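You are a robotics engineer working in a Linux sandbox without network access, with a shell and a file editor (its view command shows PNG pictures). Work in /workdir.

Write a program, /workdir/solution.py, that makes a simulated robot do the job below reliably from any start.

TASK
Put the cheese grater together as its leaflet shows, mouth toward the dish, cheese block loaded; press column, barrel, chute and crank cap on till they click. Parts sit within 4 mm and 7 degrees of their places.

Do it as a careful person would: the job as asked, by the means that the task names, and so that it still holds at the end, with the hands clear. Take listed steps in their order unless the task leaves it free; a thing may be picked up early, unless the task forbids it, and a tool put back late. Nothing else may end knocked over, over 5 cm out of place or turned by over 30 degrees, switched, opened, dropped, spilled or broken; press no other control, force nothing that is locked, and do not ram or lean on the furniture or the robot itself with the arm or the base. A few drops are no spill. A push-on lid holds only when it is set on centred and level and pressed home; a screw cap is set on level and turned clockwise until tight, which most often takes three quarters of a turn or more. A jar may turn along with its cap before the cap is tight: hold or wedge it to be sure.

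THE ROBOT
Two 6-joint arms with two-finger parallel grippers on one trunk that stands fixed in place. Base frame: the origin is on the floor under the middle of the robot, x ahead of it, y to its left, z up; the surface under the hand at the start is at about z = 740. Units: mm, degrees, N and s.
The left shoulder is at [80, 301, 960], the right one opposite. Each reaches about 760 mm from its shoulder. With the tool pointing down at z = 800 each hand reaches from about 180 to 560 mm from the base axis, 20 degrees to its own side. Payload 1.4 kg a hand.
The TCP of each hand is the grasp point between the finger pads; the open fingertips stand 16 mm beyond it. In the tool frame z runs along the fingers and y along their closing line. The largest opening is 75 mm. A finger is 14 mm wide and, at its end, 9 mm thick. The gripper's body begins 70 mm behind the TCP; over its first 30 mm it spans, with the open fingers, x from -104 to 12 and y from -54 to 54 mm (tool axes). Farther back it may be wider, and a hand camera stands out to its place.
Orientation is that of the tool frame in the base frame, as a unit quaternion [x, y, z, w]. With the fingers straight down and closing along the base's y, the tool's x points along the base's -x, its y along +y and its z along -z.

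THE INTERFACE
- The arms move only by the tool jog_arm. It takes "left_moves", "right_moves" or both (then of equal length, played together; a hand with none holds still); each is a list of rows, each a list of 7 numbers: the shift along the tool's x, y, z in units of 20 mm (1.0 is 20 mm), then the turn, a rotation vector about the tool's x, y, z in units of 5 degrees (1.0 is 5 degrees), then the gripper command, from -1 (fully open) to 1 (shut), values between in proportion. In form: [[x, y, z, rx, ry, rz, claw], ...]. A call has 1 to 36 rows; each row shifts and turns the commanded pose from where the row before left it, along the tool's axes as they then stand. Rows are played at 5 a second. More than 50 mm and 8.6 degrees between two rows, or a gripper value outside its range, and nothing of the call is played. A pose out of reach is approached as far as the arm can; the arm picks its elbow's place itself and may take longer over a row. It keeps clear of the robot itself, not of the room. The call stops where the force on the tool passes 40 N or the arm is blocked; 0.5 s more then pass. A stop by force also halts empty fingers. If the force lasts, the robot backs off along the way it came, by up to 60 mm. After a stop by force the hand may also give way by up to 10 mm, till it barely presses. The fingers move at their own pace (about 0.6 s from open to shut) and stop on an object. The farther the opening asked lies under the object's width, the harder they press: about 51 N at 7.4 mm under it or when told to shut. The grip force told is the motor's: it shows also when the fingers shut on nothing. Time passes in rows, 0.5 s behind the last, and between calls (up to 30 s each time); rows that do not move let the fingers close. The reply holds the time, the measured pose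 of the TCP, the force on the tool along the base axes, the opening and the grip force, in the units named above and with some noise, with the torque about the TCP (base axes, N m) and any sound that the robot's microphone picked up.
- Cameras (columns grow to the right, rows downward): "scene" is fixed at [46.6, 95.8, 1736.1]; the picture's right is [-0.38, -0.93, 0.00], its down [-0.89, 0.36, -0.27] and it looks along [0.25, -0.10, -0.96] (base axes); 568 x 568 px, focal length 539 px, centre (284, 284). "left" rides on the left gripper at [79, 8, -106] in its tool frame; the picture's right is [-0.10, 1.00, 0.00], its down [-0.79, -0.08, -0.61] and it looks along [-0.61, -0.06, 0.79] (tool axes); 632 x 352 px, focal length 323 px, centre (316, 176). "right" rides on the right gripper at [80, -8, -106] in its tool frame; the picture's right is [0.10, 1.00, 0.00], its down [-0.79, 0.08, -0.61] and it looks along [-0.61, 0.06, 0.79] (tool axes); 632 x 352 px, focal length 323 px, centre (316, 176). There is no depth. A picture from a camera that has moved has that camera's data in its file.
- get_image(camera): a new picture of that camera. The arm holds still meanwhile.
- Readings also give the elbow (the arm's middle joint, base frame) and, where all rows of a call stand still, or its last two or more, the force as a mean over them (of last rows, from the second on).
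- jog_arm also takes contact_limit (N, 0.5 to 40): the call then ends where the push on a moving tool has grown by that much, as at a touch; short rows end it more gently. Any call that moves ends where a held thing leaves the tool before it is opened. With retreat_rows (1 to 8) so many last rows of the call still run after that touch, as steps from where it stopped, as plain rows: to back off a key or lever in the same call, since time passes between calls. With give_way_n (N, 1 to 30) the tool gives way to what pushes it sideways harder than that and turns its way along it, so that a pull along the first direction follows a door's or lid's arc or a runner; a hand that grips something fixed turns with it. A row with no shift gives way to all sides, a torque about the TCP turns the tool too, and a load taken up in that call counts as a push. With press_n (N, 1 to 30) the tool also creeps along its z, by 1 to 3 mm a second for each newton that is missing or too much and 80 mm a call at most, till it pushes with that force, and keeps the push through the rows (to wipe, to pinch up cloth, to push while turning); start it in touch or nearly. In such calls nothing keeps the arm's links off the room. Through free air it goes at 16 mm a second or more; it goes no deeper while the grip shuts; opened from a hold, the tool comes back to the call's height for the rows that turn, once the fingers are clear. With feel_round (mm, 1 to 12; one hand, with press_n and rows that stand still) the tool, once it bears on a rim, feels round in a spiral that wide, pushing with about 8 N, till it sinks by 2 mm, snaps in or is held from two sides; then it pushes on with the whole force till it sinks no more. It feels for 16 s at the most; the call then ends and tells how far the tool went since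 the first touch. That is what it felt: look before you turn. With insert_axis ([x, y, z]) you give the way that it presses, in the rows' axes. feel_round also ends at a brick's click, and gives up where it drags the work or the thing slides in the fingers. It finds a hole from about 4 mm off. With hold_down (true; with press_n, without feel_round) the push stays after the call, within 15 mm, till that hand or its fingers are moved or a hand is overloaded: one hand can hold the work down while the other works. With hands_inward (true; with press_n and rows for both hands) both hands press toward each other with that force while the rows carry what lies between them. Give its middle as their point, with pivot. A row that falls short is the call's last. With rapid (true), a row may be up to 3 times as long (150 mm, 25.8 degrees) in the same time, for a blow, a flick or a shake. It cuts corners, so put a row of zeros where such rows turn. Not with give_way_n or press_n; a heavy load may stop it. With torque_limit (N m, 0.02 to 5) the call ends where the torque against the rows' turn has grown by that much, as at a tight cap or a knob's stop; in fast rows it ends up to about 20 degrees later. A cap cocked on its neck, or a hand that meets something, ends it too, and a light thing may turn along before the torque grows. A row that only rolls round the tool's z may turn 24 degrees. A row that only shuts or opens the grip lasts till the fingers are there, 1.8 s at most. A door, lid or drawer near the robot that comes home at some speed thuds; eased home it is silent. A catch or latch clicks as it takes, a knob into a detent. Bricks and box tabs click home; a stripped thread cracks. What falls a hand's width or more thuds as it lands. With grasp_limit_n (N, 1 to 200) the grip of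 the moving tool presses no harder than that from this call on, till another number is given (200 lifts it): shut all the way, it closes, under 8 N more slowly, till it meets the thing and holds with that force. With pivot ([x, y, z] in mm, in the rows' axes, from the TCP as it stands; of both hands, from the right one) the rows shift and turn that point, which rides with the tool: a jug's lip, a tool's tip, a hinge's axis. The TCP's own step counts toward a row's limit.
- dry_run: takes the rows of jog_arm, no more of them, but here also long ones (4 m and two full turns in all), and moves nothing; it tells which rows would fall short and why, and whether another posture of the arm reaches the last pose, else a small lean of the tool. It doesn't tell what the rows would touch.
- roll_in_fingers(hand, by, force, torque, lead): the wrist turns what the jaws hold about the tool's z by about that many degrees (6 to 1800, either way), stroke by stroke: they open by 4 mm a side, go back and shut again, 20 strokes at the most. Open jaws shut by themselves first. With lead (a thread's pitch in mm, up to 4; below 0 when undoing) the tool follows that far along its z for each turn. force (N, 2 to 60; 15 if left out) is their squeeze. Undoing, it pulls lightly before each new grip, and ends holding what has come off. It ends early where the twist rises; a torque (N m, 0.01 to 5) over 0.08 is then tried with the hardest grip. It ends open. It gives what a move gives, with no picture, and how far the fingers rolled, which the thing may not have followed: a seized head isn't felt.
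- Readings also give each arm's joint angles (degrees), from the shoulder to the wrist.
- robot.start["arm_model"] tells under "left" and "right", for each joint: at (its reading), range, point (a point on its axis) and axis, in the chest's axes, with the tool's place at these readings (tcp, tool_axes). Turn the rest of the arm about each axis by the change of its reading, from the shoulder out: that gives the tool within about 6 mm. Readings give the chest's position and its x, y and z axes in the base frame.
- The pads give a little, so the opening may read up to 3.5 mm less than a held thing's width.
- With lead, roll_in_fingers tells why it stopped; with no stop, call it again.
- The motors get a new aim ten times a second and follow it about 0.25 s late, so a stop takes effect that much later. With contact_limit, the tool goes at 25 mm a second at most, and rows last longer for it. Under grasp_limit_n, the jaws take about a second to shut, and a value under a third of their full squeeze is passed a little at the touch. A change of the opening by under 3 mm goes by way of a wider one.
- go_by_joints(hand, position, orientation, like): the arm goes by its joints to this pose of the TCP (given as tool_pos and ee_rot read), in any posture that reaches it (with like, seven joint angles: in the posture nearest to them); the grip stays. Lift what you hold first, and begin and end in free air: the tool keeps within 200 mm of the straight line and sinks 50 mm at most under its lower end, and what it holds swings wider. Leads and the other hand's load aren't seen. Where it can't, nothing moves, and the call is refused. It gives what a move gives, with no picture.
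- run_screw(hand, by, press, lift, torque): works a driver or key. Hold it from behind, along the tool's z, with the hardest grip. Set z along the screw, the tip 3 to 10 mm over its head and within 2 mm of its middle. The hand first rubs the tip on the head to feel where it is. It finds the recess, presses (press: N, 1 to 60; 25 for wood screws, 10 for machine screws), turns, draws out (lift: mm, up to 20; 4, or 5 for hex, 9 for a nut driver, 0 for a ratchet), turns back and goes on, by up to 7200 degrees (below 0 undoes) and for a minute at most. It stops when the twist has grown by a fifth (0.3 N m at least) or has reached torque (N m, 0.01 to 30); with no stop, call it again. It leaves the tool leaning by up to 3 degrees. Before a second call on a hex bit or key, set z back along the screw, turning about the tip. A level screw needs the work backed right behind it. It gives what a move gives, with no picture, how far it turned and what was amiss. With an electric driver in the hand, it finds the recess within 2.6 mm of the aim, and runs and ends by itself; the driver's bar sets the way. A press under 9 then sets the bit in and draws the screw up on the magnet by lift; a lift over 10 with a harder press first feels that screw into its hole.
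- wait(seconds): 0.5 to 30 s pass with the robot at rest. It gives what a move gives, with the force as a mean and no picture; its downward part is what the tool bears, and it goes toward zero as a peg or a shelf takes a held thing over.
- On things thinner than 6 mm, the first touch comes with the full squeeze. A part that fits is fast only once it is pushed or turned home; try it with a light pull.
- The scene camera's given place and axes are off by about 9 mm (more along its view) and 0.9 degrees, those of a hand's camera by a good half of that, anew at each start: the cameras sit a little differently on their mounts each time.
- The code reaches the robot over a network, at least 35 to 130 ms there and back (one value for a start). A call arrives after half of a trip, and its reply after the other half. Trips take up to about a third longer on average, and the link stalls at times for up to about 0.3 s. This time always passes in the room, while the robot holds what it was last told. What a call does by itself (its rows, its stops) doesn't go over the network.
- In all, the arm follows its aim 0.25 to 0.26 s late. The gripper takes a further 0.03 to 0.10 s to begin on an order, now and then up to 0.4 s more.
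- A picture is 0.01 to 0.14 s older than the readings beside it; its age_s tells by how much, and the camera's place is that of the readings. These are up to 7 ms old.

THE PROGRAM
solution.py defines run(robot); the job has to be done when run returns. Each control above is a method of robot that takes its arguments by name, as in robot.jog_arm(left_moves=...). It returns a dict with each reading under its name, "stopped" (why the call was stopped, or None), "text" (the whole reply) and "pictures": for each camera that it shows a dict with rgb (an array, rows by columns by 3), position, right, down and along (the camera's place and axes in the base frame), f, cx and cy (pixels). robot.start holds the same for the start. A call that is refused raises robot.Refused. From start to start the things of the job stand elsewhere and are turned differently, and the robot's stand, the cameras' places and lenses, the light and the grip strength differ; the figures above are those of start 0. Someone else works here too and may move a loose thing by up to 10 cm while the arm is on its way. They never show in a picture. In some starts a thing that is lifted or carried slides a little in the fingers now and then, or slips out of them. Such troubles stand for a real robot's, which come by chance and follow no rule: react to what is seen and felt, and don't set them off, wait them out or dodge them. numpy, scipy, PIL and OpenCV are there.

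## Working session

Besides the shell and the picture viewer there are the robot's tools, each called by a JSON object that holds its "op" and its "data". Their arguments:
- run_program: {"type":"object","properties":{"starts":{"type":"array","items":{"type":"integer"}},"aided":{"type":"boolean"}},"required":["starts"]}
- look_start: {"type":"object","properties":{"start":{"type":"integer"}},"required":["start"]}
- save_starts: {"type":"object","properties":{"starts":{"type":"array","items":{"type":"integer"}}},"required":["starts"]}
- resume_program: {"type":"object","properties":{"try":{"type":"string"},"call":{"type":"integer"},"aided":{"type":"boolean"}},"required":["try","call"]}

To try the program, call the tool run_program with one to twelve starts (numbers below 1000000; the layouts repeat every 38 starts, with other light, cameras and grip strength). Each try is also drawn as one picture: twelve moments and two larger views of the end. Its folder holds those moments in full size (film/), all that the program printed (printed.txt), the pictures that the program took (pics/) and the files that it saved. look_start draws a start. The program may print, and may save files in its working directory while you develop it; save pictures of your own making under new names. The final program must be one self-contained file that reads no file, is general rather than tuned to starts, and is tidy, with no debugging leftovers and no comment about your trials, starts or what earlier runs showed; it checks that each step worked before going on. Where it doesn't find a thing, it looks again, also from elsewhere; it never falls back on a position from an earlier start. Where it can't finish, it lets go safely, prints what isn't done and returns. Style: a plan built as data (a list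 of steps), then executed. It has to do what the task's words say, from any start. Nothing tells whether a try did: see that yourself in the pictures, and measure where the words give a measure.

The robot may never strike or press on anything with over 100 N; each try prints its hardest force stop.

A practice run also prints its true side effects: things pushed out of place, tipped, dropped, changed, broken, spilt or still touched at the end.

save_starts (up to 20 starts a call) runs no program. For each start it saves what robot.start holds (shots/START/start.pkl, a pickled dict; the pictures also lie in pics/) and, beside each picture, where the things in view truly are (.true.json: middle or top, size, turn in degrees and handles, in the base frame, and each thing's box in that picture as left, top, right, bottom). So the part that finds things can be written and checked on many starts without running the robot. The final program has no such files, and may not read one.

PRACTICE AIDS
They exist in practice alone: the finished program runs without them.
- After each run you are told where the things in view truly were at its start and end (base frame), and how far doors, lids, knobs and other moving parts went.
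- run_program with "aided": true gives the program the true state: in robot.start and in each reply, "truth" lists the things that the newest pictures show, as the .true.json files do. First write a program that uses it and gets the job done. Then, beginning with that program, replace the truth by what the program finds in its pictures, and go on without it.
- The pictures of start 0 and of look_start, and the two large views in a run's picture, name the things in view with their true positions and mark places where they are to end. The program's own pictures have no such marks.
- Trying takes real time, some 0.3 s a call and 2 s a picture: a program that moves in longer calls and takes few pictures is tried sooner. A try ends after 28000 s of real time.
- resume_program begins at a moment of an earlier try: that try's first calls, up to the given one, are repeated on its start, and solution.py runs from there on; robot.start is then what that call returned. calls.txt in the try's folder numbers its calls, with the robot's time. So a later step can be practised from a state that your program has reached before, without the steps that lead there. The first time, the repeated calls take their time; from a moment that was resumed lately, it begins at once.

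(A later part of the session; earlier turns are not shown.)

```bash
cd /workdir; cat src/g_space.py src/h_grasps.py src/i_driver.py src/j_cell.py dev/base.py dev/t.py
```

```text
# ---------------------------------------------------------------- free space
# The arm and the hand are sets of balls (x, y, z, radius).

OPEN = 75.0
LINK_BALLS = {
    1: [(0, 0, z, 48) for z in (60, 130, 200)],
    2: [(0, 0, 0, 62)] + [(-60, 0, z, 44) for z in (20, 70, 120, 170, 220)],
    3: [(0, 0, 0, 48), (0, 0, 40, 42), (0, 0, 74, 42), (-50, 0, 74, 42)],
}
PALM_BALLS = np.array([(x, y, -85, 20) for x in (-89, -60, -31, -3) for y in (-45, -15, 15, 45)]
                      + [(-44, 0, z, 38) for z in (-115, -145)] + [(-84, 0, -120, 22)]
                      + [(x, 0, -113, 15) for x in (10, 35, 60)] + [(85, 0, -114, 25)], float)
FINGER_BALLS = np.array([(x, radius, z, radius)
                         for z, radius, far in ((11.5, 4.5, -7), (5, 4.5, -14), (-2, 4.5, -20), (-10, 5, -25), (-20, 6, -31),
                                                (-31, 8, -38), (-44, 11, -48), (-60, 13, -72))
                         for x in np.linspace(7.5 - radius, far + radius, int((7.5 - far) / radius / 1.6) + 1)])


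def finger_balls(gap):
    return np.vstack([(FINGER_BALLS + (0, gap / 2, 0, 0)) * (1, side, 1, 1) for side in (1, -1)])


def carried(T, balls):
    balls = np.asarray(balls, float)
    centres = apply(T, balls[:, :3])
    return np.concatenate([centres, np.broadcast_to(balls[:, 3:], centres.shape[:-1] + (1,))], -1)


def arm_balls(frames, extra):
    """The balls of the links, of the palm and of what else rides with the tool."""
    links = [carried(frames[link], balls) for link, balls in LINK_BALLS.items()]
    return np.concatenate(links + [carried(frames[-1], np.vstack([PALM_BALLS, extra]))], -2)


class Room:
    """The table and what stands round it. Until they are seen, the wall and the leaflet are taken to be near."""

    def __init__(self):
        self.wall, self.leaflet, self.mill = 420.0, 580.0, -180.0
        self.borders = {BLUE: np.zeros((0, 3)), PALE: np.zeros((0, 3))}

    def study(self, view, camera):
        """Measures where the table's wood meets the blue wall and the white leaflet."""
        colours = np.where(view.blocked, -1, view.colours.astype(int))
        wood = cv2.morphologyEx(np.uint8(colours == WOOD), cv2.MORPH_OPEN, np.ones((9, 9)))
        if camera[2, 3] < TABLE + 250:
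            return
        for colour in self.borders:
            _, labels, sizes, _ = cv2.connectedComponentsWithStats(np.uint8(colours == colour))
            large = np.uint8((sizes[labels, cv2.CC_STAT_AREA] > 5000) & (labels > 0))
            points = on_level(view, camera, np.argwhere(wood & grown(large, 5))[:, ::-1], TABLE)
            x, y, _ = points.T
            chosen = (y > 350) & (x > 250) & (x < 700) if colour == BLUE else (x > 540) & (np.abs(y - 50) < 180)
            self.borders[colour] = np.vstack([self.borders[colour], points[chosen]])
        if len(self.borders[BLUE]) > 300:
            self.wall = np.median(self.borders[BLUE][:, 1])
        if len(self.borders[PALE]) > 600:
            self.leaflet = np.percentile(self.borders[PALE][:, 0], 30)

    def distance(self, points):
        x, y, z = np.moveaxis(points, -1, 0)
        ramp = (self.leaflet - x) * 0.89 + (z - TABLE) * 0.45
        return np.min([z - TABLE, self.wall - 6 - y, np.maximum(ramp - 6, z - TABLE - 275),
                       np.maximum(y - self.mill, z - TABLE - 105)], 0)

    @staticmethod
    def stand_distance(points):
        x, y, z = np.moveaxis(points, -1, 0)
        return np.minimum(np.maximum(x - 172, z - 880), np.hypot(x, y) - 70)


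class Space:
    """Tells how far sets of balls keep from the room, from some parts and from other balls."""

    FAR = 40.0

    def __init__(self, room, placed, balls=None):
        self.room, self.balls = room, balls
        self.placed = [(shape, inv(there)) for shape, there in placed]

    def clearance(self, balls):
        flat = balls.reshape(-1, 4)
        centres, radii = flat[:, :3], flat[:, 3]
        gaps = np.minimum(self.room.distance(centres), self.room.stand_distance(centres)) - radii
        for shape, into in self.placed:
            local = apply(into, centres)
            near = np.flatnonzero(norm(local - shape.middle, axis=1) < 1.7 * shape.radius + radii + self.FAR)
            gaps[near] = np.minimum(gaps[near], shape.distance(local[near]) - radii[near])
        if self.balls is not None:
            big = self.balls[self.balls[:, 3] > 7]
            gaps = np.minimum(gaps, (cdist(centres, big[:, :3]) - big[:, 3]).min(1) - radii - 12)
        return np.minimum(gaps.reshape(balls.shape[:-1]).min(-1), self.FAR)


def joint_line(a, b, degrees):
    return np.linspace(a, b, int(np.abs((b - a) * (1.5, 1.5, 1.2, 0.8, 0.6, 0.5)).max() / degrees) + 2)


def find_route(clearance, start, goal, rng):
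    """Joint angles to pass through, found by growing a tree from either end; `clearance` rates arrays of them."""
    ends = clearance(np.array([start, goal]))

    def free(a, b):
        line = joint_line(a, b, 1.5)
        wanted = [end - 2 + 2.5 * np.abs(line - q).max(1) for end, q in zip(ends, (start, goal))]
        return np.all(clearance(line) > np.minimum(np.min(wanted, 0), 18))

    trees, route = [[[start]], [[goal]]], [start, goal] if free(start, goal) else None
    for attempt in range(900):
        if route:
            break
        aim = start + (goal - start) * rng.uniform(-0.1, 1.1) + rng.normal(size=6) * (10 + attempt / 15) * (0.6, 1, 1, 1, 1, 1)
        aim = np.clip(aim - (0, 10, 0, 0, 0, 0), LOWEST + (5, 5, 30, 5, 15, 5), HIGHEST - (5, 5, 5, 5, 15, 5))
        reached = []
        for tree in trees:
            branch = min(tree, key=lambda branch: norm(branch[-1] - aim))
            near = branch[-1] + (aim - branch[-1]) * min(1, 12 / norm(aim - branch[-1]))
            if free(branch[-1], near):
                reached += [branch + [aim]] * int(free(near, aim))
                tree.append(branch + [aim if reached and reached[-1][0] is branch[0] else near])
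        if len(reached) == 2:
            route = reached[0] + reached[1][-2::-1]
    if route is None:
        return None
    route = [q for a, b in zip(route, route[1:]) for q in np.linspace(a, b, 5)[:-1]] + [goal]
    for _ in range(60):
        i, j = sorted(rng.integers(len(route), size=2))
        if j > i + 1 and free(route[i], route[j]):
            del route[i + 1:j]
    return route
# ---------------------------------------------------------------- grasps

@dataclass
class Grip:
    """Fingers round `point`, closing along `across`, with the point `depth` beyond the TCP."""
    point: tuple
    across: np.ndarray
    width: float
    depth: float = 0.0
    cost: float = 0.0


GRIPS = {
    "foot": [Grip((45, 0, 25), axis, 22, 9) for axis in (X, Y)],
    "dish": [Grip(tuple(31.4 * out + 24 * Z), 0.957 * out - 0.29 * Z, 4, 10) for out in spokes(12)],
    "column": [Grip((0, 0, z), axis, 34, 0, cost) for axis in (X, Y) for z, cost in ((38, 0), (22, 2))],
    "barrel": [Grip((4, 0, 52), Y, 59), Grip((4, 0, 80), Y, 33.8, 11, 6)],
    "drum": [Grip((0, 0, z), out, 50, depth, 3 * (k % 3 > 0)) for z, depth in ((52, 0), (20, 6)) for k, out in enumerate(spokes(12)[:6])],
    "crank": [Grip((-25.2, 0, 7.5), Y, 22, 12)] + [Grip((26.2, 0, 27), out, 20, 6, 8) for out in spokes(12)[:6]],
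    "cap": [Grip((0, 0, 8.5), out, 20.2, 12) for out in spokes(20)[:10]],
    "chute": [Grip((0, 0, 28), Y, 40.8), Grip((0, 0, 28), X, 47)],
    "cheese": [Grip((0, 0, z), axis, width, 10) for z in (6, 30) for axis, width in ((Y, 23.8), (X, 29.8))],
    "pusher": [Grip((0, 0, 54), Y, 37.6, 4), Grip((0, 0, 54), X, 43.6, 4)],
}
TILTS = {"crank": (0, 15, -15, 30, -30, 37, -37, 44, -44), "cap": (0, 15, -15, 30, -30, 37, -37, 44, -44),
         "foot": (0, 15, -15, 30, -30), "drum": [sign * tilt for sign in (1, -1) for tilt in (10, 30, 54, 60, 90, 120, 135, 150)]}


class Grasps:
    """Every way of holding one part: the tool's poses in the part's frame."""

    def __init__(self, part):
        rows = []
        for grip in GRIPS[part.name]:
            for across in (grip.across, -grip.across):
                down = unit(across * across[2] - Z)
                frame = pose(grip.point, np.c_[np.cross(across, down), across, down])
                for tilt in TILTS.get(part.name, range(-180, 180, 15)):
                    rows.append((frame @ spin(Y, tilt) @ shift(z=-grip.depth), grip.width, grip.cost))
        poses, widths, costs = map(np.array, zip(*rows))
        fits = part.shape.distance(apply(poses, PALM_BALLS[:, :3])) > PALM_BALLS[:, 3]
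        fits = fits.all(1)
        if part.name != "dish":
            balls = np.array([carried(T, finger_balls(width)) for T, width in zip(poses, widths)])
            fits &= (part.shape.distance(balls[..., :3]) > balls[..., 3] - 1).all(1)
        else:
            fits &= poses[:, 2, 2] < -0.7
        self.poses, self.widths, self.costs = poses[fits], widths[fits], costs[fits]
        self.gaps = np.minimum(self.widths + 22, OPEN)
        self.fingers = np.array([np.vstack([finger_balls(gap), finger_balls(width)]) for gap, width in zip(self.gaps, self.widths)])

    def rate(self, hand, space, places, away, which=slice(None)):
        """How well the hand can hold the part at each of its places with each grasp, and come and go along `away`."""
        tools = places[:, None] @ self.poses[which]
        stations = np.stack([tools, pose(away) @ tools, tools @ shift(z=-55)])
        joints = hand.joints_at(stations)
        ease = leeway(joints).min(0)
        scores = np.full(ease.shape, -np.inf)
        at, grasp = np.nonzero(ease > 4)
        if len(at):
            fingers = self.fingers[which][grasp]
            tips = space.clearance(np.concatenate([apply(tools[at, grasp], fingers[..., :3]), fingers[..., 3:]], -1))
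            at, grasp, tips = at[tips > 0.8], grasp[tips > 0.8], tips[tips > 0.8]
        if len(at):
            body = space.clearance(arm_balls(hand.frames_at(joints[:, at, grasp]), np.zeros((0, 4)))).min(0)
            score = np.minimum(ease[at, grasp], 18) + np.minimum(tips, 6) + 0.7 * np.minimum(body, 18) - self.costs[which][grasp]
            scores[at, grasp] = np.where(body > 2, score, -np.inf)
        return scores
# ---------------------------------------------------------------- moving the arms

class Setback(Exception):
    """Something did not go as planned; the step may be tried again."""


class Hand(Linkage):
    def __init__(self, belief, name, start):
        super().__init__(belief, SIDES[name])
        self.name, self.claw, self.held = name, -1.0, None
        self.read(start)
        picture = start["pictures"][name]
        given = pose(picture["position"], Rotation.from_matrix(np.c_[picture["right"], picture["down"], picture["along"]]).as_matrix())
        self.camera = Body(belief)
        self.camera.put(self, inv(self.reading) @ given, spread(3, 3, 7, 0.3, 0.3, 0.3))

    def read(self, reply):
        self.reading = pose(reply[self.name + "_tool_pos"], Rotation.from_quat(reply[self.name + "_ee_rot"]).as_matrix())
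        self.gap = max(reply[self.name + "_finger_gap"], 0.0)
        self.force = np.array(reply[self.name + "_contact_force"])
        q = joints_for(self.side, self.reading)
        self.moved_to(q if np.isfinite(q).all() else np.delete(reply[self.name + "_joint angles"], 2))

    def load_balls(self):
        """The balls of the fingers and of what they hold."""
        load = [carried(self.held.local, self.held.shape.balls)] if self.held else []
        return np.vstack([finger_balls(self.gap), *load])

    def balls(self):
        return arm_balls(self.frames, self.load_balls())


class Driver:
    """Plays paths on the robot and keeps the readings up to date."""

    ROW = np.array([20.0, 20, 20, 5, 5, 5])

    def __init__(self, robot, belief):
        self.robot, self.heard = robot, ""
        self.hands = [Hand(belief, name, robot.start) for name in SIDES]

    def other(self, hand):
        return self.hands[hand is self.hands[0]]

    def jog(self, paths, still=0, **options):
        """Takes each hand through its list of readings; tells why the call was stopped, if it was."""
        rows = {}
        for hand, path in paths.items():
            path = [hand.reading, *path]
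            path += path[-1:] * still
            rows[hand.name + "_moves"] = [[*map(float, to_step(inv(a) @ b) / self.ROW), hand.claw] for a, b in zip(path, path[1:])]
        for first in range(0, len(path) - 1, 36):
            reply = self.robot.jog_arm(**{name: moves[first:first + 36] for name, moves in rows.items()}, **options)
            for hand in self.hands:
                hand.read(reply)
            self.heard += " ".join(line for line in reply["text"].splitlines() if "sound" in line or "click" in line)
            LOG("jog", self, rows, options, reply)  # dev
            if reply["stopped"]:
                return reply["stopped"]

    def set_gap(self, hand, gap, **options):
        claw = float(np.clip(1 - 2 * gap / OPEN, -1, 1))
        if claw != hand.claw:
            hand.claw = claw
            self.jog({hand: []}, still=3, **options)

    def follow(self, hand, route):
        """Goes through joint angles in free air, easing in and out."""
        line = np.vstack([joint_line(a, b, 0.3) for a, b in zip(route, route[1:])])
        readings = linkage(hand.side, line)[-1]
        distances, angles = apart(readings[:-1], readings[1:])
        along = np.r_[0, np.cumsum(np.maximum(distances / (26 if hand.held else 36), angles / 6.5))]
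        rows, at = [], 0.0
        while at < along[-1]:
            at += min(1, 0.35 + 0.5 * at, 0.2 + 0.4 * (along[-1] - at))
            rows.append(readings[min(np.searchsorted(along, at), len(along) - 1)])
        if self.jog({hand: rows}, still=1):
            raise Setback(f"the {hand.name} arm was stopped on its way")

    def glide(self, hand, target, pace=10.0, **options):
        """Goes straight to a true pose of the TCP, `pace` mm a row."""
        step = to_step(inv(hand.world()) @ target)
        count = int(max(norm(step[:3]) / pace, norm(step[3:]) / 3)) + 1
        return self.jog({hand: hand.reading @ from_step(np.outer(np.arange(1, count + 1) / count, step))}, **options)

    def settle(self, hand, target, within=0.6, point=np.zeros(3)):
        """Creeps to a true pose, against the joints' friction, till this point of the tool is there."""
        for _ in range(9):
            distance, angle = apart(hand.world() @ pose(point), target @ pose(point))
            if distance < within and angle < within + 0.1:
                break
            if self.glide(hand, target):
                raise Setback(f"the {hand.name} hand met something")

    def creep(self, hand, target, pace=6.0):
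        """Goes straight to a true pose in short calls, each of which makes up for the last one's error."""
        start = hand.world()
        step = to_step(inv(start) @ target)
        count = int(norm(step[:3]) / pace) + 1
        for k in range(1, count + 1):
            station = start @ from_step(step * k / count)
            if self.glide(hand, station) or apart(hand.world(), station)[0] > 7.5:
                raise Setback(f"the {hand.name} hand met something")

    def press(self, hand, direction, newtons, rows=8, **options):
        axis = hand.world()[:3, :3].T @ direction
        return self.jog({hand: []}, still=rows, press_n=newtons, insert_axis=[float(v) for v in axis], **options)

    def picture(self, hand):
        self.jog({hand: []}, still=1)
        picture = self.robot.get_image(camera=hand.name)["pictures"][hand.name]
        return View(picture["rgb"], picture["f"], (picture["cx"] - 0.5, picture["cy"] - 0.5))
# ---------------------------------------------------------------- looking and travelling

SURVEY = (("right", 330, -130), ("right", 520, -130), ("right", 560, 50), ("right", 330, 40),
          ("left", 330, 330), ("left", 520, 330), ("left", 600, 200), ("left", 430, 150), ("left", 290, 170))
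REST = {"left": np.array([8.0, -12, 50, 72, 90, 0]), "right": np.array([-5.0, -12, 50, 72, 90, 0])}


class Cell(Driver):
    """The robot, with what it knows of its surroundings."""

    def __init__(self, robot):
        self.scene, self.room, self.rng = Scene(), Room(), np.random.default_rng(0)
        self.parts, self.belief = self.scene.parts, self.scene.belief
        super().__init__(robot, self.belief)

    def space(self, without=(), hand=None):
        """What is to be kept clear of: the room, the parts that are not in a hand, and the arm beside this one."""
        placed = [(part.shape, part.world()) for part in self.scene.known() if part not in without and part.bearer not in self.hands]
        if not self.surveyed:
            placed.append((CLUTTER, HERE))
        return Space(self.room, placed, self.other(hand).balls() if hand else None)

    def travel(self, hand, goal):
        """Goes through free air to these joint angles."""
        space, extra = self.space(hand=hand), hand.load_balls()
        route = find_route(lambda q: space.clearance(arm_balls(hand.frames_at(q), extra)), hand.q, goal, self.rng)
        if route is None:
            raise Setback(f"no way was found for the {hand.name} arm")
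        self.follow(hand, route)

    def go(self, hand, target):
        self.travel(hand, joints_for(hand.side, hand.reading_at(target)))

    def park(self, hand):
        if np.abs(hand.q - REST[hand.name]).max() > 5:
            self.travel(hand, REST[hand.name])

    def look(self, hand, seek=()):
        view = self.picture(hand)
        view.block_fingers(inv(hand.camera.local), hand.gap)
        view.block_balls(carried(inv(hand.camera.world()), self.other(hand).balls()))
        matches = self.scene.study(view, hand.camera, seek)
        self.room.study(view, hand.camera.world())
        self.view = view
        LOG("look", self, hand, view, matches)  # dev
        return matches

    def find_fingers(self, hand):
        """Finds how the camera sits on the hand."""
        for gap in (OPEN, 30, 0):
            self.set_gap(hand, gap)
            match = best_match(self.picture(hand), finger_shape(hand.gap), *self.belief.doubt(hand.camera, hand), [])
            LOG("fingers", self, hand, match)  # dev
            if match and match.support > 0.45:
                self.belief.learn(hand.camera, hand, match.seen_at, *match.evidence())

    def viewpoint(self, hand, point, distance, whim):
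        """The joint angles from which the camera best sees a point, in the upper half of its picture."""
        heading = np.degrees(np.arctan2(*(point - shoulder(hand.side))[1::-1]))
        yaw, tilt, lean = grid(np.arange(-90, 91, 15), np.arange(-20, 61, 10), (-25, 0, 25)).T
        eye = apply(hand.camera.local, distance * unit((0, -0.22, 1)))
        tools = pose(point) @ spin(Z, heading) @ spin(X, lean) @ spin(Y, -tilt) @ spin(Z, yaw) @ DOWN @ pose(-eye)
        joints = hand.joints_at(tools)
        costs = np.abs(tilt + 5) + np.abs(lean) + 0.3 * np.abs(yaw) + whim * self.rng.normal(size=len(yaw))
        usable = np.flatnonzero(leeway(joints) > 6)
        if len(usable):
            balls = arm_balls(hand.frames_at(joints[usable]), hand.load_balls())
            usable = usable[self.space(hand=hand).clearance(balls) > 15]
        return joints[usable[costs[usable].argmin()]] if len(usable) else None

    def look_at(self, hand, point, distance, whim=0, seek=()):
        joints = self.viewpoint(hand, np.array(point, float), distance, whim)
        if joints is None:
            return {}
        self.travel(hand, joints)
        return self.look(hand, seek)

    def sweep(self, done, whim, seek=()):
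        """Looks over the table, hand by hand, till `done` says that it is enough."""
        for name, x, y in SURVEY:
            if done():
                return
            hand = self.hands[name == "right"]
            self.park(self.other(hand))
            self.look_at(hand, np.r_[(x, y) + whim * self.rng.normal(size=2), TABLE], 370 - whim, whim, seek)

    def survey(self):
        def all_found():
            return all(part.local is not None and part.sightings > 1 for part in self.parts.values())

        self.surveyed = False
        for hand in self.hands:
            self.find_fingers(hand)
        self.sweep(lambda: False, 0)
        for whim in (20, 40):
            self.sweep(all_found, whim)
        self.surveyed = True
        if self.parts["hopper"].local is not None:
            self.room.mill = self.parts["hopper"].world()[1, 3] - 85


CLUTTER = Shape()
CLUTTER.prism([(300, 500, 0), (300, 500, 105)], standing(500, 0, 0))
CLUTTER.done()
import sys, pickle, json, time, glob, os
import numpy as np, cv2
from numpy.linalg import inv, norm
from scipy.spatial import ConvexHull
from scipy.linalg import block_diag
from scipy.spatial.distance import cdist
from dataclasses import dataclass
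from scipy.spatial.transform import Rotation
np.set_printoptions(precision=2, suppress=True, linewidth=200)
for f in sorted(glob.glob('/workdir/src/[a-y]_*.py')):
    exec(compile(open(f).read(),f,'exec'))
def cam_of(p):
    U,_,V=np.linalg.svd(np.array([p['right'],p['down'],p['along']]).T); return pose(p['position'],U@V)
def true_pose(t): return standing(t['centre'][0],t['centre'][1],t['yaw'])
def draw(view,sights,ats,scale=3,im=None):
    if im is None: im=cv2.resize(view.rgb[:,:,::-1],None,fx=scale,fy=scale,interpolation=cv2.INTER_CUBIC)
    for s,at in zip(sights,ats):
        if not len(s.points): continue
        w=s.equations(at,1.0)[2]
        for p,wi,o in zip(view.project(apply(at,s.points)),w,s.outline):
            q=(p+0.5)*scale-0.5
            cv2.circle(im,(int(q[0]*16),int(q[1]*16)),16,(0,255,0) if wi>0.3 else (255,0,255),-1,cv2.LINE_AA,4)
    return im
NAMES={'grater foot':'foot','cheese dish':'dish','grater column':'column','grater barrel':'barrel','grater drum':'drum','grater crank':'crank','crank cap':'cap','feed chute':'chute','cheese block':'cheese','cheese pusher':'pusher'}
def read_pose(r,h): return pose(r[h+'_tool_pos'],Rotation.from_quat(r[h+'_ee_rot']).as_matrix())
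def view_of(p): return View(p['rgb'],p['f'],(p['cx']-.5,p['cy']-.5))
DBG=[]
def DEBUG(*a): DBG.append(a)
def wrap(d,p=360.): return (d+p/2)%p-p/2
def layout(s):
    d=[t for c in ('scene','left','right') for t in json.load(open(f'/workdir/shots/{s}/pics/000_{c}.true.json'))['things']]
    T={NAMES.get(t['name'],t['name']):true_pose(t) for t in d}; T['hopper']=T['mill hopper']@shift(-35); room=Room()
    room.wall=T['hopper'][1,3]+708; room.leaflet=T['hopper'][0,3]+35+230; room.mill=T['hopper'][1,3]-80
    return {n:T[n] for n in LOOKS},room
from base import *
sc=Scene(); H={h:Linkage(sc.belief,SIDES[h]) for h in SIDES}
G={n:Grasps(sc.parts[n]) for n in GRIPS}; print({n:len(g.poses) for n,g in G.items()},len(FINGER_BALLS))
S={n:p.shape for n,p in sc.parts.items()}
for s in range(38):
    T,room=layout(s); t=time.time(); F=T['foot']
    goal={'dish':F@shift(-35.5,0,13.1),'column':F@shift(45,0,17.1),'barrel':F@shift(41,0,71.1)}
    goal['drum']=goal['barrel']@shift(-41,0,48)@spin(Y,90); goal['crank']=goal['drum']@shift(25.2,0,76.3); goal['cap']=goal['drum']@shift(z=87)
    goal['chute']=goal['barrel']@shift(4,0,76); goal['cheese']=goal['chute']@shift(z=25); goal['pusher']=goal['chute']@shift(z=33)
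    out=[]
    for n,g in goal.items():
        sp=Space(room,[(S[o],T[o]) for o in T if o!=n]); sym=spin(Z,np.arange(0,360,max(LOOKS[n][2],30))); r=''
        gg=g@shift(z=-30) if n=='drum' else g
        for h in H:
            a=G[n].rate(H[h],sp,T[n][None],Z*45)[0]; b=G[n].rate(H[h],sp,gg@sym,g[:3,2]*(-70 if n=='drum' else 45)).max(0)
            up=G[n].poses[:,2,2]<-.55 if n!='drum' else np.abs(G[n].poses[:,2,2])<.85
            r+=('D' if np.minimum(a,b).max()>0 else 'B' if a.max()>0 and b[up].max()>0 else 'p' if a.max()>0 else 'g' if b[up].max()>0 else '-')
        out.append(f'{n[:3]}:{r}'); T[n]=g@shift(z=-30*(n=='cheese'))
    print(s,int(yaw_of(F)),*out,f'{time.time()-t:.1f}')
```

View /workdir/start0/pics/000_scene.png

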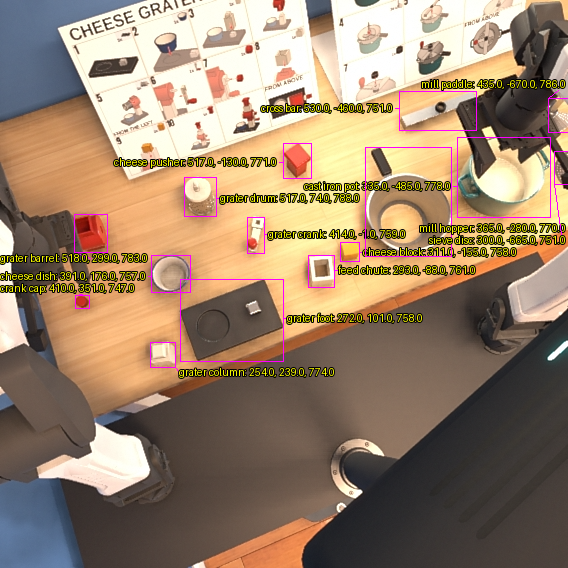

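```bash
cd /workdir; ls view runs runs/005_start0 runs/005_start0/pics | head -150; cat solution.py | head -80
```

```text
runs:
002_start1
004_start0
005_start0
006_start0
007_start1
007_start16
007_start2
007_start3
007_start5
007_start7
008_start0

runs/005_start0:
calls.txt
film
film.png
log.pkl
pics
printed.txt
solution.py

runs/005_start0/pics:
000_left.json
000_left.png
000_right.json
000_right.png
000_scene.json
000_scene.png
002_left.json
002_left.png
007_left.json
007_left.png
012_left.json
012_left.png
017_left.json
017_left.png
021_left.json
021_left.png
026_left.json
026_left.png
032_right.json
032_right.png
037_right.json
037_right.png
042_right.json
042_right.png
047_right.json
047_right.png
053_left.json
053_left.png
058_left.json
058_left.png
063_left.json
063_left.png
067_left.json
067_left.png
073_left.json
073_left.png
078_left.json
078_left.png
084_right.json
084_right.png
090_left.json
090_left.png
095_left.json
095_left.png
100_left.json
100_left.png
104_left.json
104_left.png
110_right.json
110_right.png
115_right.json
115_right.png
119_right.json
119_right.png
124_right.json
124_right.png
130_right.json
130_right.png
134_right.json
134_right.png
139_right.json
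139_right.png
143_right.json
143_right.png
148_right.json
148_right.png
153_right.json
153_right.png
158_right.json
158_right.png
163_left.json
163_left.png
168_left.json
168_left.png
173_left.json
173_left.png
177_left.json
177_left.png
181_left.json
181_left.png
187_left.json
187_left.png
191_left.json
191_left.png
196_left.json
196_left.png
200_left.json
200_left.png
205_left.json
205_left.png
210_left.json
210_left.png
214_left.json
214_left.png
218_left.json
218_left.png
224_left.json
224_left.png
228_left.json
228_left.png
233_left.json
233_left.png
237_left.json
237_left.png
243_right.json
243_right.png
247_right.json
247_right.png
251_right.json
251_right.png
256_right.json
256_right.png

view:
a.png
import numpy as np, cv2, pickle, time
from scipy.spatial.transform import Rotation as Rot
np.set_printoptions(precision=2, suppress=True, linewidth=200)
def Rz(d):
    c,s=np.cos(np.radians(d)),np.sin(np.radians(d)); return np.array([[c,-s,0],[s,c,0],[0,0,1.]])
def Ry(d):
    c,s=np.cos(np.radians(d)),np.sin(np.radians(d)); return np.array([[c,0,s],[0,1.,0],[-s,0,c]])
def Rx(d):
    c,s=np.cos(np.radians(d)),np.sin(np.radians(d)); return np.array([[1.,0,0],[0,c,-s],[0,s,c]])
DOWN=np.diag([-1.,1,-1])
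LO=np.array([-148,-88,2,-88,2,-118.]); HI=np.array([173,118,175,88,178,118.])
def fk(h,q,full=False):
    s=1 if h=='left' else -1
    R=Rz(-s*q[0]); b=np.array([60,300*s,960.]); p=b+R@[20,0,0]; pts=[p]
    R=R@Ry(q[1]); p=p+R@[0,0,264]; pts.append(p)
    R=R@Ry(q[2]); p=p+R@[-60,0,245]; pts.append(p)
    R=R@Ry(q[3]); p=p+R@[0,0,74]; pts.append(p)
    R=R@Rx(-s*(q[4]-90))@Rz(-s*q[5]); p=p+R@[44,0,166.3]
    return (p,R,pts) if full else (p,R)
def ik(h,p,R):
    s=1 if h=='left' else -1
    W=p-R@[44,0,166.3]-[60,300*s,960.]
    a=np.degrees(np.arctan2(W[1],W[0]))
    M=Rz(-a)@R
    b=np.degrees(np.arcsin(np.clip(-M[1,2],-1,1))); th=np.degrees(np.arctan2(M[0,2],M[2,2]))
    if th<-60: th+=360
    c=np.degrees(np.arctan2(M[1,0],M[1,1]))
    u=np.hypot(W[0],W[1])-20-74*np.sin(np.radians(th)); v=W[2]-74*np.cos(np.radians(th))
    l1,l2=264,np.hypot(60,245); d=np.hypot(u,v)
    ce=(d*d-l1*l1-l2*l2)/(2*l1*l2)
    if abs(ce)>1: return None
    e=np.degrees(np.arccos(ce))
    q2=np.degrees(np.arctan2(u,v)-np.arctan2(l2*np.sin(np.radians(e)),l1+l2*ce))
    q3=e+np.degrees(np.arctan2(60,245))
    return np.array([-s*a,q2,q3,th-q2-q3,90-s*b,-s*c])
def margin(h,p,R):
    q=ik(h,np.array(p,float),R)
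    return -99 if q is None else min((q-LO).min(),(HI-q).min())
CAM={'left':(np.array([79,8,-106.]),np.array([[-0.10,1,0],[-0.79,-0.08,-0.61],[-0.61,-0.06,0.79]]).T),
     'right':(np.array([80,-8,-106.]),np.array([[0.10,1,0],[-0.79,0.08,-0.61],[-0.61,0.06,0.79]]).T)}
class Arm:
    def __init__(s,robot,h):
        s.r=robot; s.h=h; s.last=robot.start; s.g=-1
    def read(s):
        return np.array(s.last[s.h+'_tool_pos']),Rot.from_quat(s.last[s.h+'_ee_rot']).as_matrix()
    def q(s): return np.array(s.last[s.h+'_joint angles'])[[0,1,3,4,5,6]]
    def path(s,poses):
        p0,R0=s.read(); out=[]
        for p,R in poses:
            out.append([*(R0.T@(p-p0)/20),*(np.degrees(Rot.from_matrix(R0.T@R).as_rotvec())/5),s.g]); p0,R0=p,R
        return [[float(x) for x in r] for r in out]
    def line(s,p,R,step=40,astep=8):
        p0,R0=s.read(); rv=Rot.from_matrix(R0.T@R).as_rotvec()
        n=int(max(1,np.ceil(np.linalg.norm(p-p0)/step),np.ceil(np.degrees(np.linalg.norm(rv))/astep)))
        return [(p0+(p-p0)*i/n,R0@Rot.from_rotvec(rv*i/n).as_matrix()) for i in range(1,n+1)]
    def jline(s,p,R):
        q0=ik(s.h,*s.read()); q1=ik(s.h,p,R)
        for n in range(1,200):
            P=[fk(s.h,q0+(q1-q0)*i/n) for i in range(n+1)]
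            if all(np.linalg.norm(a[0]-b[0])<45 and np.degrees(Rot.from_matrix(a[1].T@b[1]).magnitude())<8 for a,b in zip(P,P[1:])): return P[1:]
    def play(s,rows,**kw):
        for i in range(0,len(rows),36):
            s.last=s.r.jog_arm(**{s.h+'_moves':rows[i:i+36]},**kw)
            if s.last['stopped']: break
        return s.last
    def go(s,p,R=None,step=40,astep=8,joint=False,show=True,**kw):
        p=np.array(p,float); R=s.read()[1] if R is None else R
        s.play(s.path(s.jline(p,R) if joint else s.line(p,R,step,astep)),**kw)
        if show: s.show(p,R)
        return s.last
    def show(s,p,R):
        mp,mR=s.read()
        print(s.h,'t',s.last['time_s'],'cmd',p,'err',mp-p,'rot',np.degrees(Rot.from_matrix(mR@R.T).as_rotvec()),'F',s.last[s.h+'_contact_force'],'q',s.q(),'gap',s.last[s.h+'_finger_gap'],s.last['stopped'])
def view_pose(h,X,R,dist,v=90):
    c,C=CAM[h]; ray=C@np.array([0,(v-176)/323,1.]); ray/=np.linalg.norm(ray)
    return np.array(X,float)-R@(c+ray*dist)
def run(robot):
    a=Arm(robot,'left'); R=Rz(-70)@DOWN
    a.go([280,58,880],R,joint=True); a.go([280,58,820],R)
    robot.get_image(camera='left')
```

```bash
cd /workdir; rm -f view/a.png; python -c "
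import cv2,glob,numpy as np
fs=sorted(glob.glob('runs/005_start0/pics/*_left.png')+glob.glob('runs/005_start0/pics/*_right.png'))[2:14]
ims=[cv2.resize(cv2.imread(f),None,fx=.6,fy=.6) for f in fs]
for f,i in zip(fs,ims): cv2.putText(i,f.split('/')[-1],(3,12),0,.45,(0,0,255))
cv2.imwrite('view/a.png',np.vstack([np.hstack(ims[k:k+3]) for k in (0,3,6,9)]))"; cat shots/0/pics/000_scene.true.json | head -c 1800
```

```text
{"time_s": 0.0, "things": [{"name": "grater foot", "centre": [272.0, 101.0, 758.0], "size": [170.0, 100.0, 36.0], "yaw": -90.0, "tilt": 0, "foot_top_z": [740.0, 776.0], "box": [180, 279, 283, 361]}, {"name": "cheese dish", "centre": [391.0, 176.0, 757.0], "size": [72.0, 70.0, 35.0], "yaw": 102.0, "tilt": 0, "foot_top_z": [740.0, 775.0], "box": [151, 255, 190, 292]}, {"name": "grater drum", "centre": [517.0, 74.0, 788.0], "size": [54.0, 54.0, 96.0], "yaw": -111.0, "tilt": 0, "foot_top_z": [740.0, 836.0], "box": [184, 177, 216, 216]}, {"name": "grater crank", "centre": [414.0, -1.0, 759.0], "size": [72.0, 22.0, 38.0], "yaw": 148.0, "tilt": 0, "foot_top_z": [740.0, 778.0], "box": [247, 217, 264, 253]}, {"name": "cheese block", "centre": [311.0, -155.0, 758.0], "size": [30.0, 24.0, 36.0], "yaw": 77.0, "tilt": 0, "foot_top_z": [740.0, 776.0], "box": [340, 242, 359, 261]}, {"name": "cheese pusher", "centre": [517.0, -130.0, 771.0], "size": [44.0, 38.0, 62.0], "yaw": 15.0, "tilt": 0, "foot_top_z": [740.0, 802.0], "box": [283, 143, 311, 178]}, {"name": "grater column", "centre": [254.0, 239.0, 774.0], "size": [34.0, 34.0, 69.0], "yaw": 165.0, "tilt": 0, "foot_top_z": [740.0, 809.0], "box": [150, 342, 175, 367]}, {"name": "grater barrel", "centre": [518.0, 299.0, 783.0], "size": [64.0, 61.0, 86.0], "yaw": -96.0, "tilt": 0, "foot_top_z": [740.0, 826.0], "box": [74,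 214, 107, 252]}, {"name": "crank cap", "centre": [410.0, 351.0, 747.0], "size": [21.0, 21.0, 15.0], "yaw": 65.0, "tilt": 0, "foot_top_z": [740.0, 755.0], "box": [75, 295, 89, 308]}, {"name": "feed chute", "centre": [293.0, -88.0, 761.0], "size": [47.0, 41.0, 43.0], "yaw": 164.0, "tilt": 0, "foot_top_z": [740.0, 783.0], "box": [308, 255, 334, 287]}, {"name": "cast iron pot", "centre": [335.0, -485.0, 778.0], "size": [19
```

View /workdir/view/a.png

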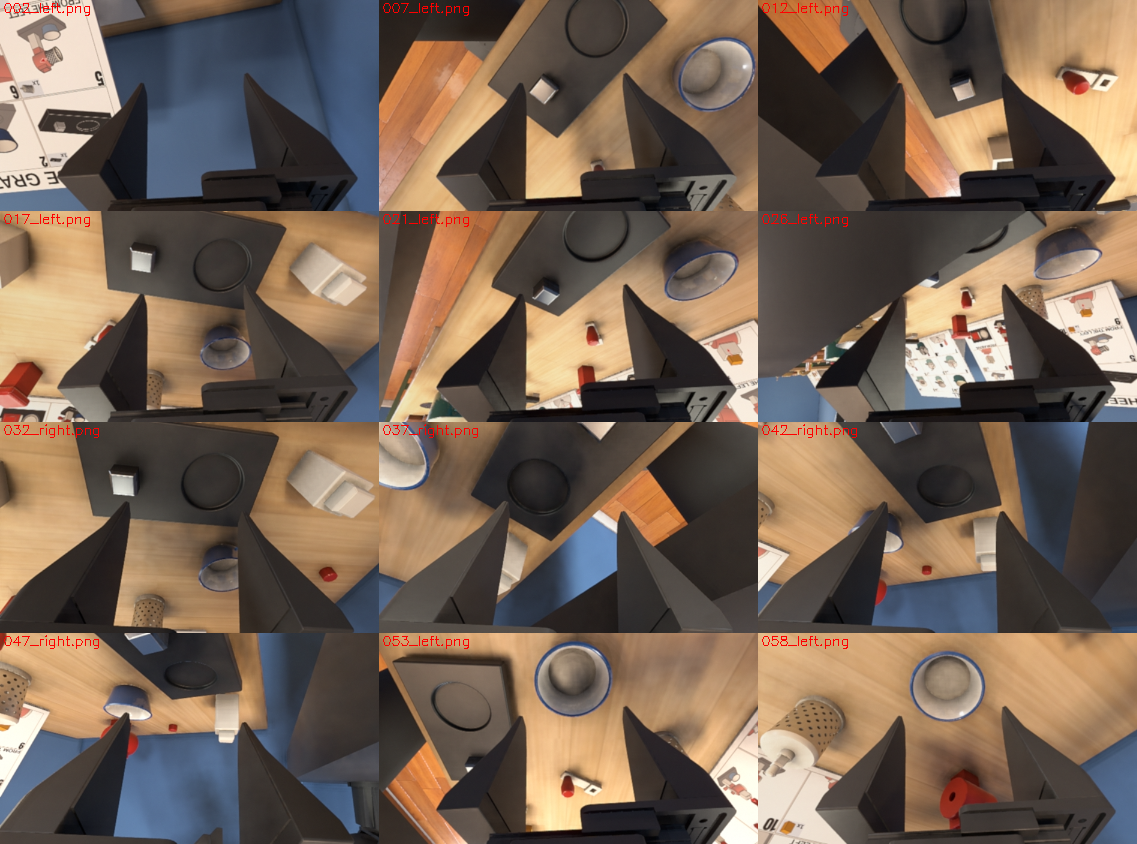

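```bash
cd /workdir; ls runs/004_start0/pics runs/002_start1/pics runs/006_start0/pics | grep png | tr '\n' ' '; rm -f view/a.png; python -c "
import cv2,glob,numpy as np
fs=sorted(glob.glob('runs/004_start0/pics/*.png')+glob.glob('runs/006_start0/pics/*.png')+glob.glob('runs/002_start1/pics/*.png')+glob.glob('runs/005_start0/pics/*.png'))
fs=[f for f in fs if 'scene' not in f]
sc=[(float((cv2.imread(f).min(2)>175).mean()),f) for f in fs]
sc.sort(reverse=True); print(sc[:4])
ims=[cv2.resize(cv2.imread(f)[::-1,::-1],None,fx=1.3,fy=1.3,interpolation=cv2.INTER_CUBIC) for _,f in sc[:4]]
cv2.imwrite('view/a.png',np.vstack([np.hstack(ims[k:k+2]) for k in (0,2)]))"
```

```text
000_left.png 000_right.png 000_scene.png 000_left.png 000_right.png 000_scene.png 002_left.png 004_left.png 006_left.png 009_left.png 011_left.png 013_left.png 015_left.png 018_left.png 020_left.png 000_left.png 000_right.png 000_scene.png [(0.2771594505178366, 'runs/005_start0/pics/158_right.png'), (0.2593678078250863, 'runs/004_start0/pics/013_left.png'), (0.23789467059838895, 'runs/004_start0/pics/009_left.png'), (0.2328286823935558, 'runs/005_start0/pics/078_left.png')]
```

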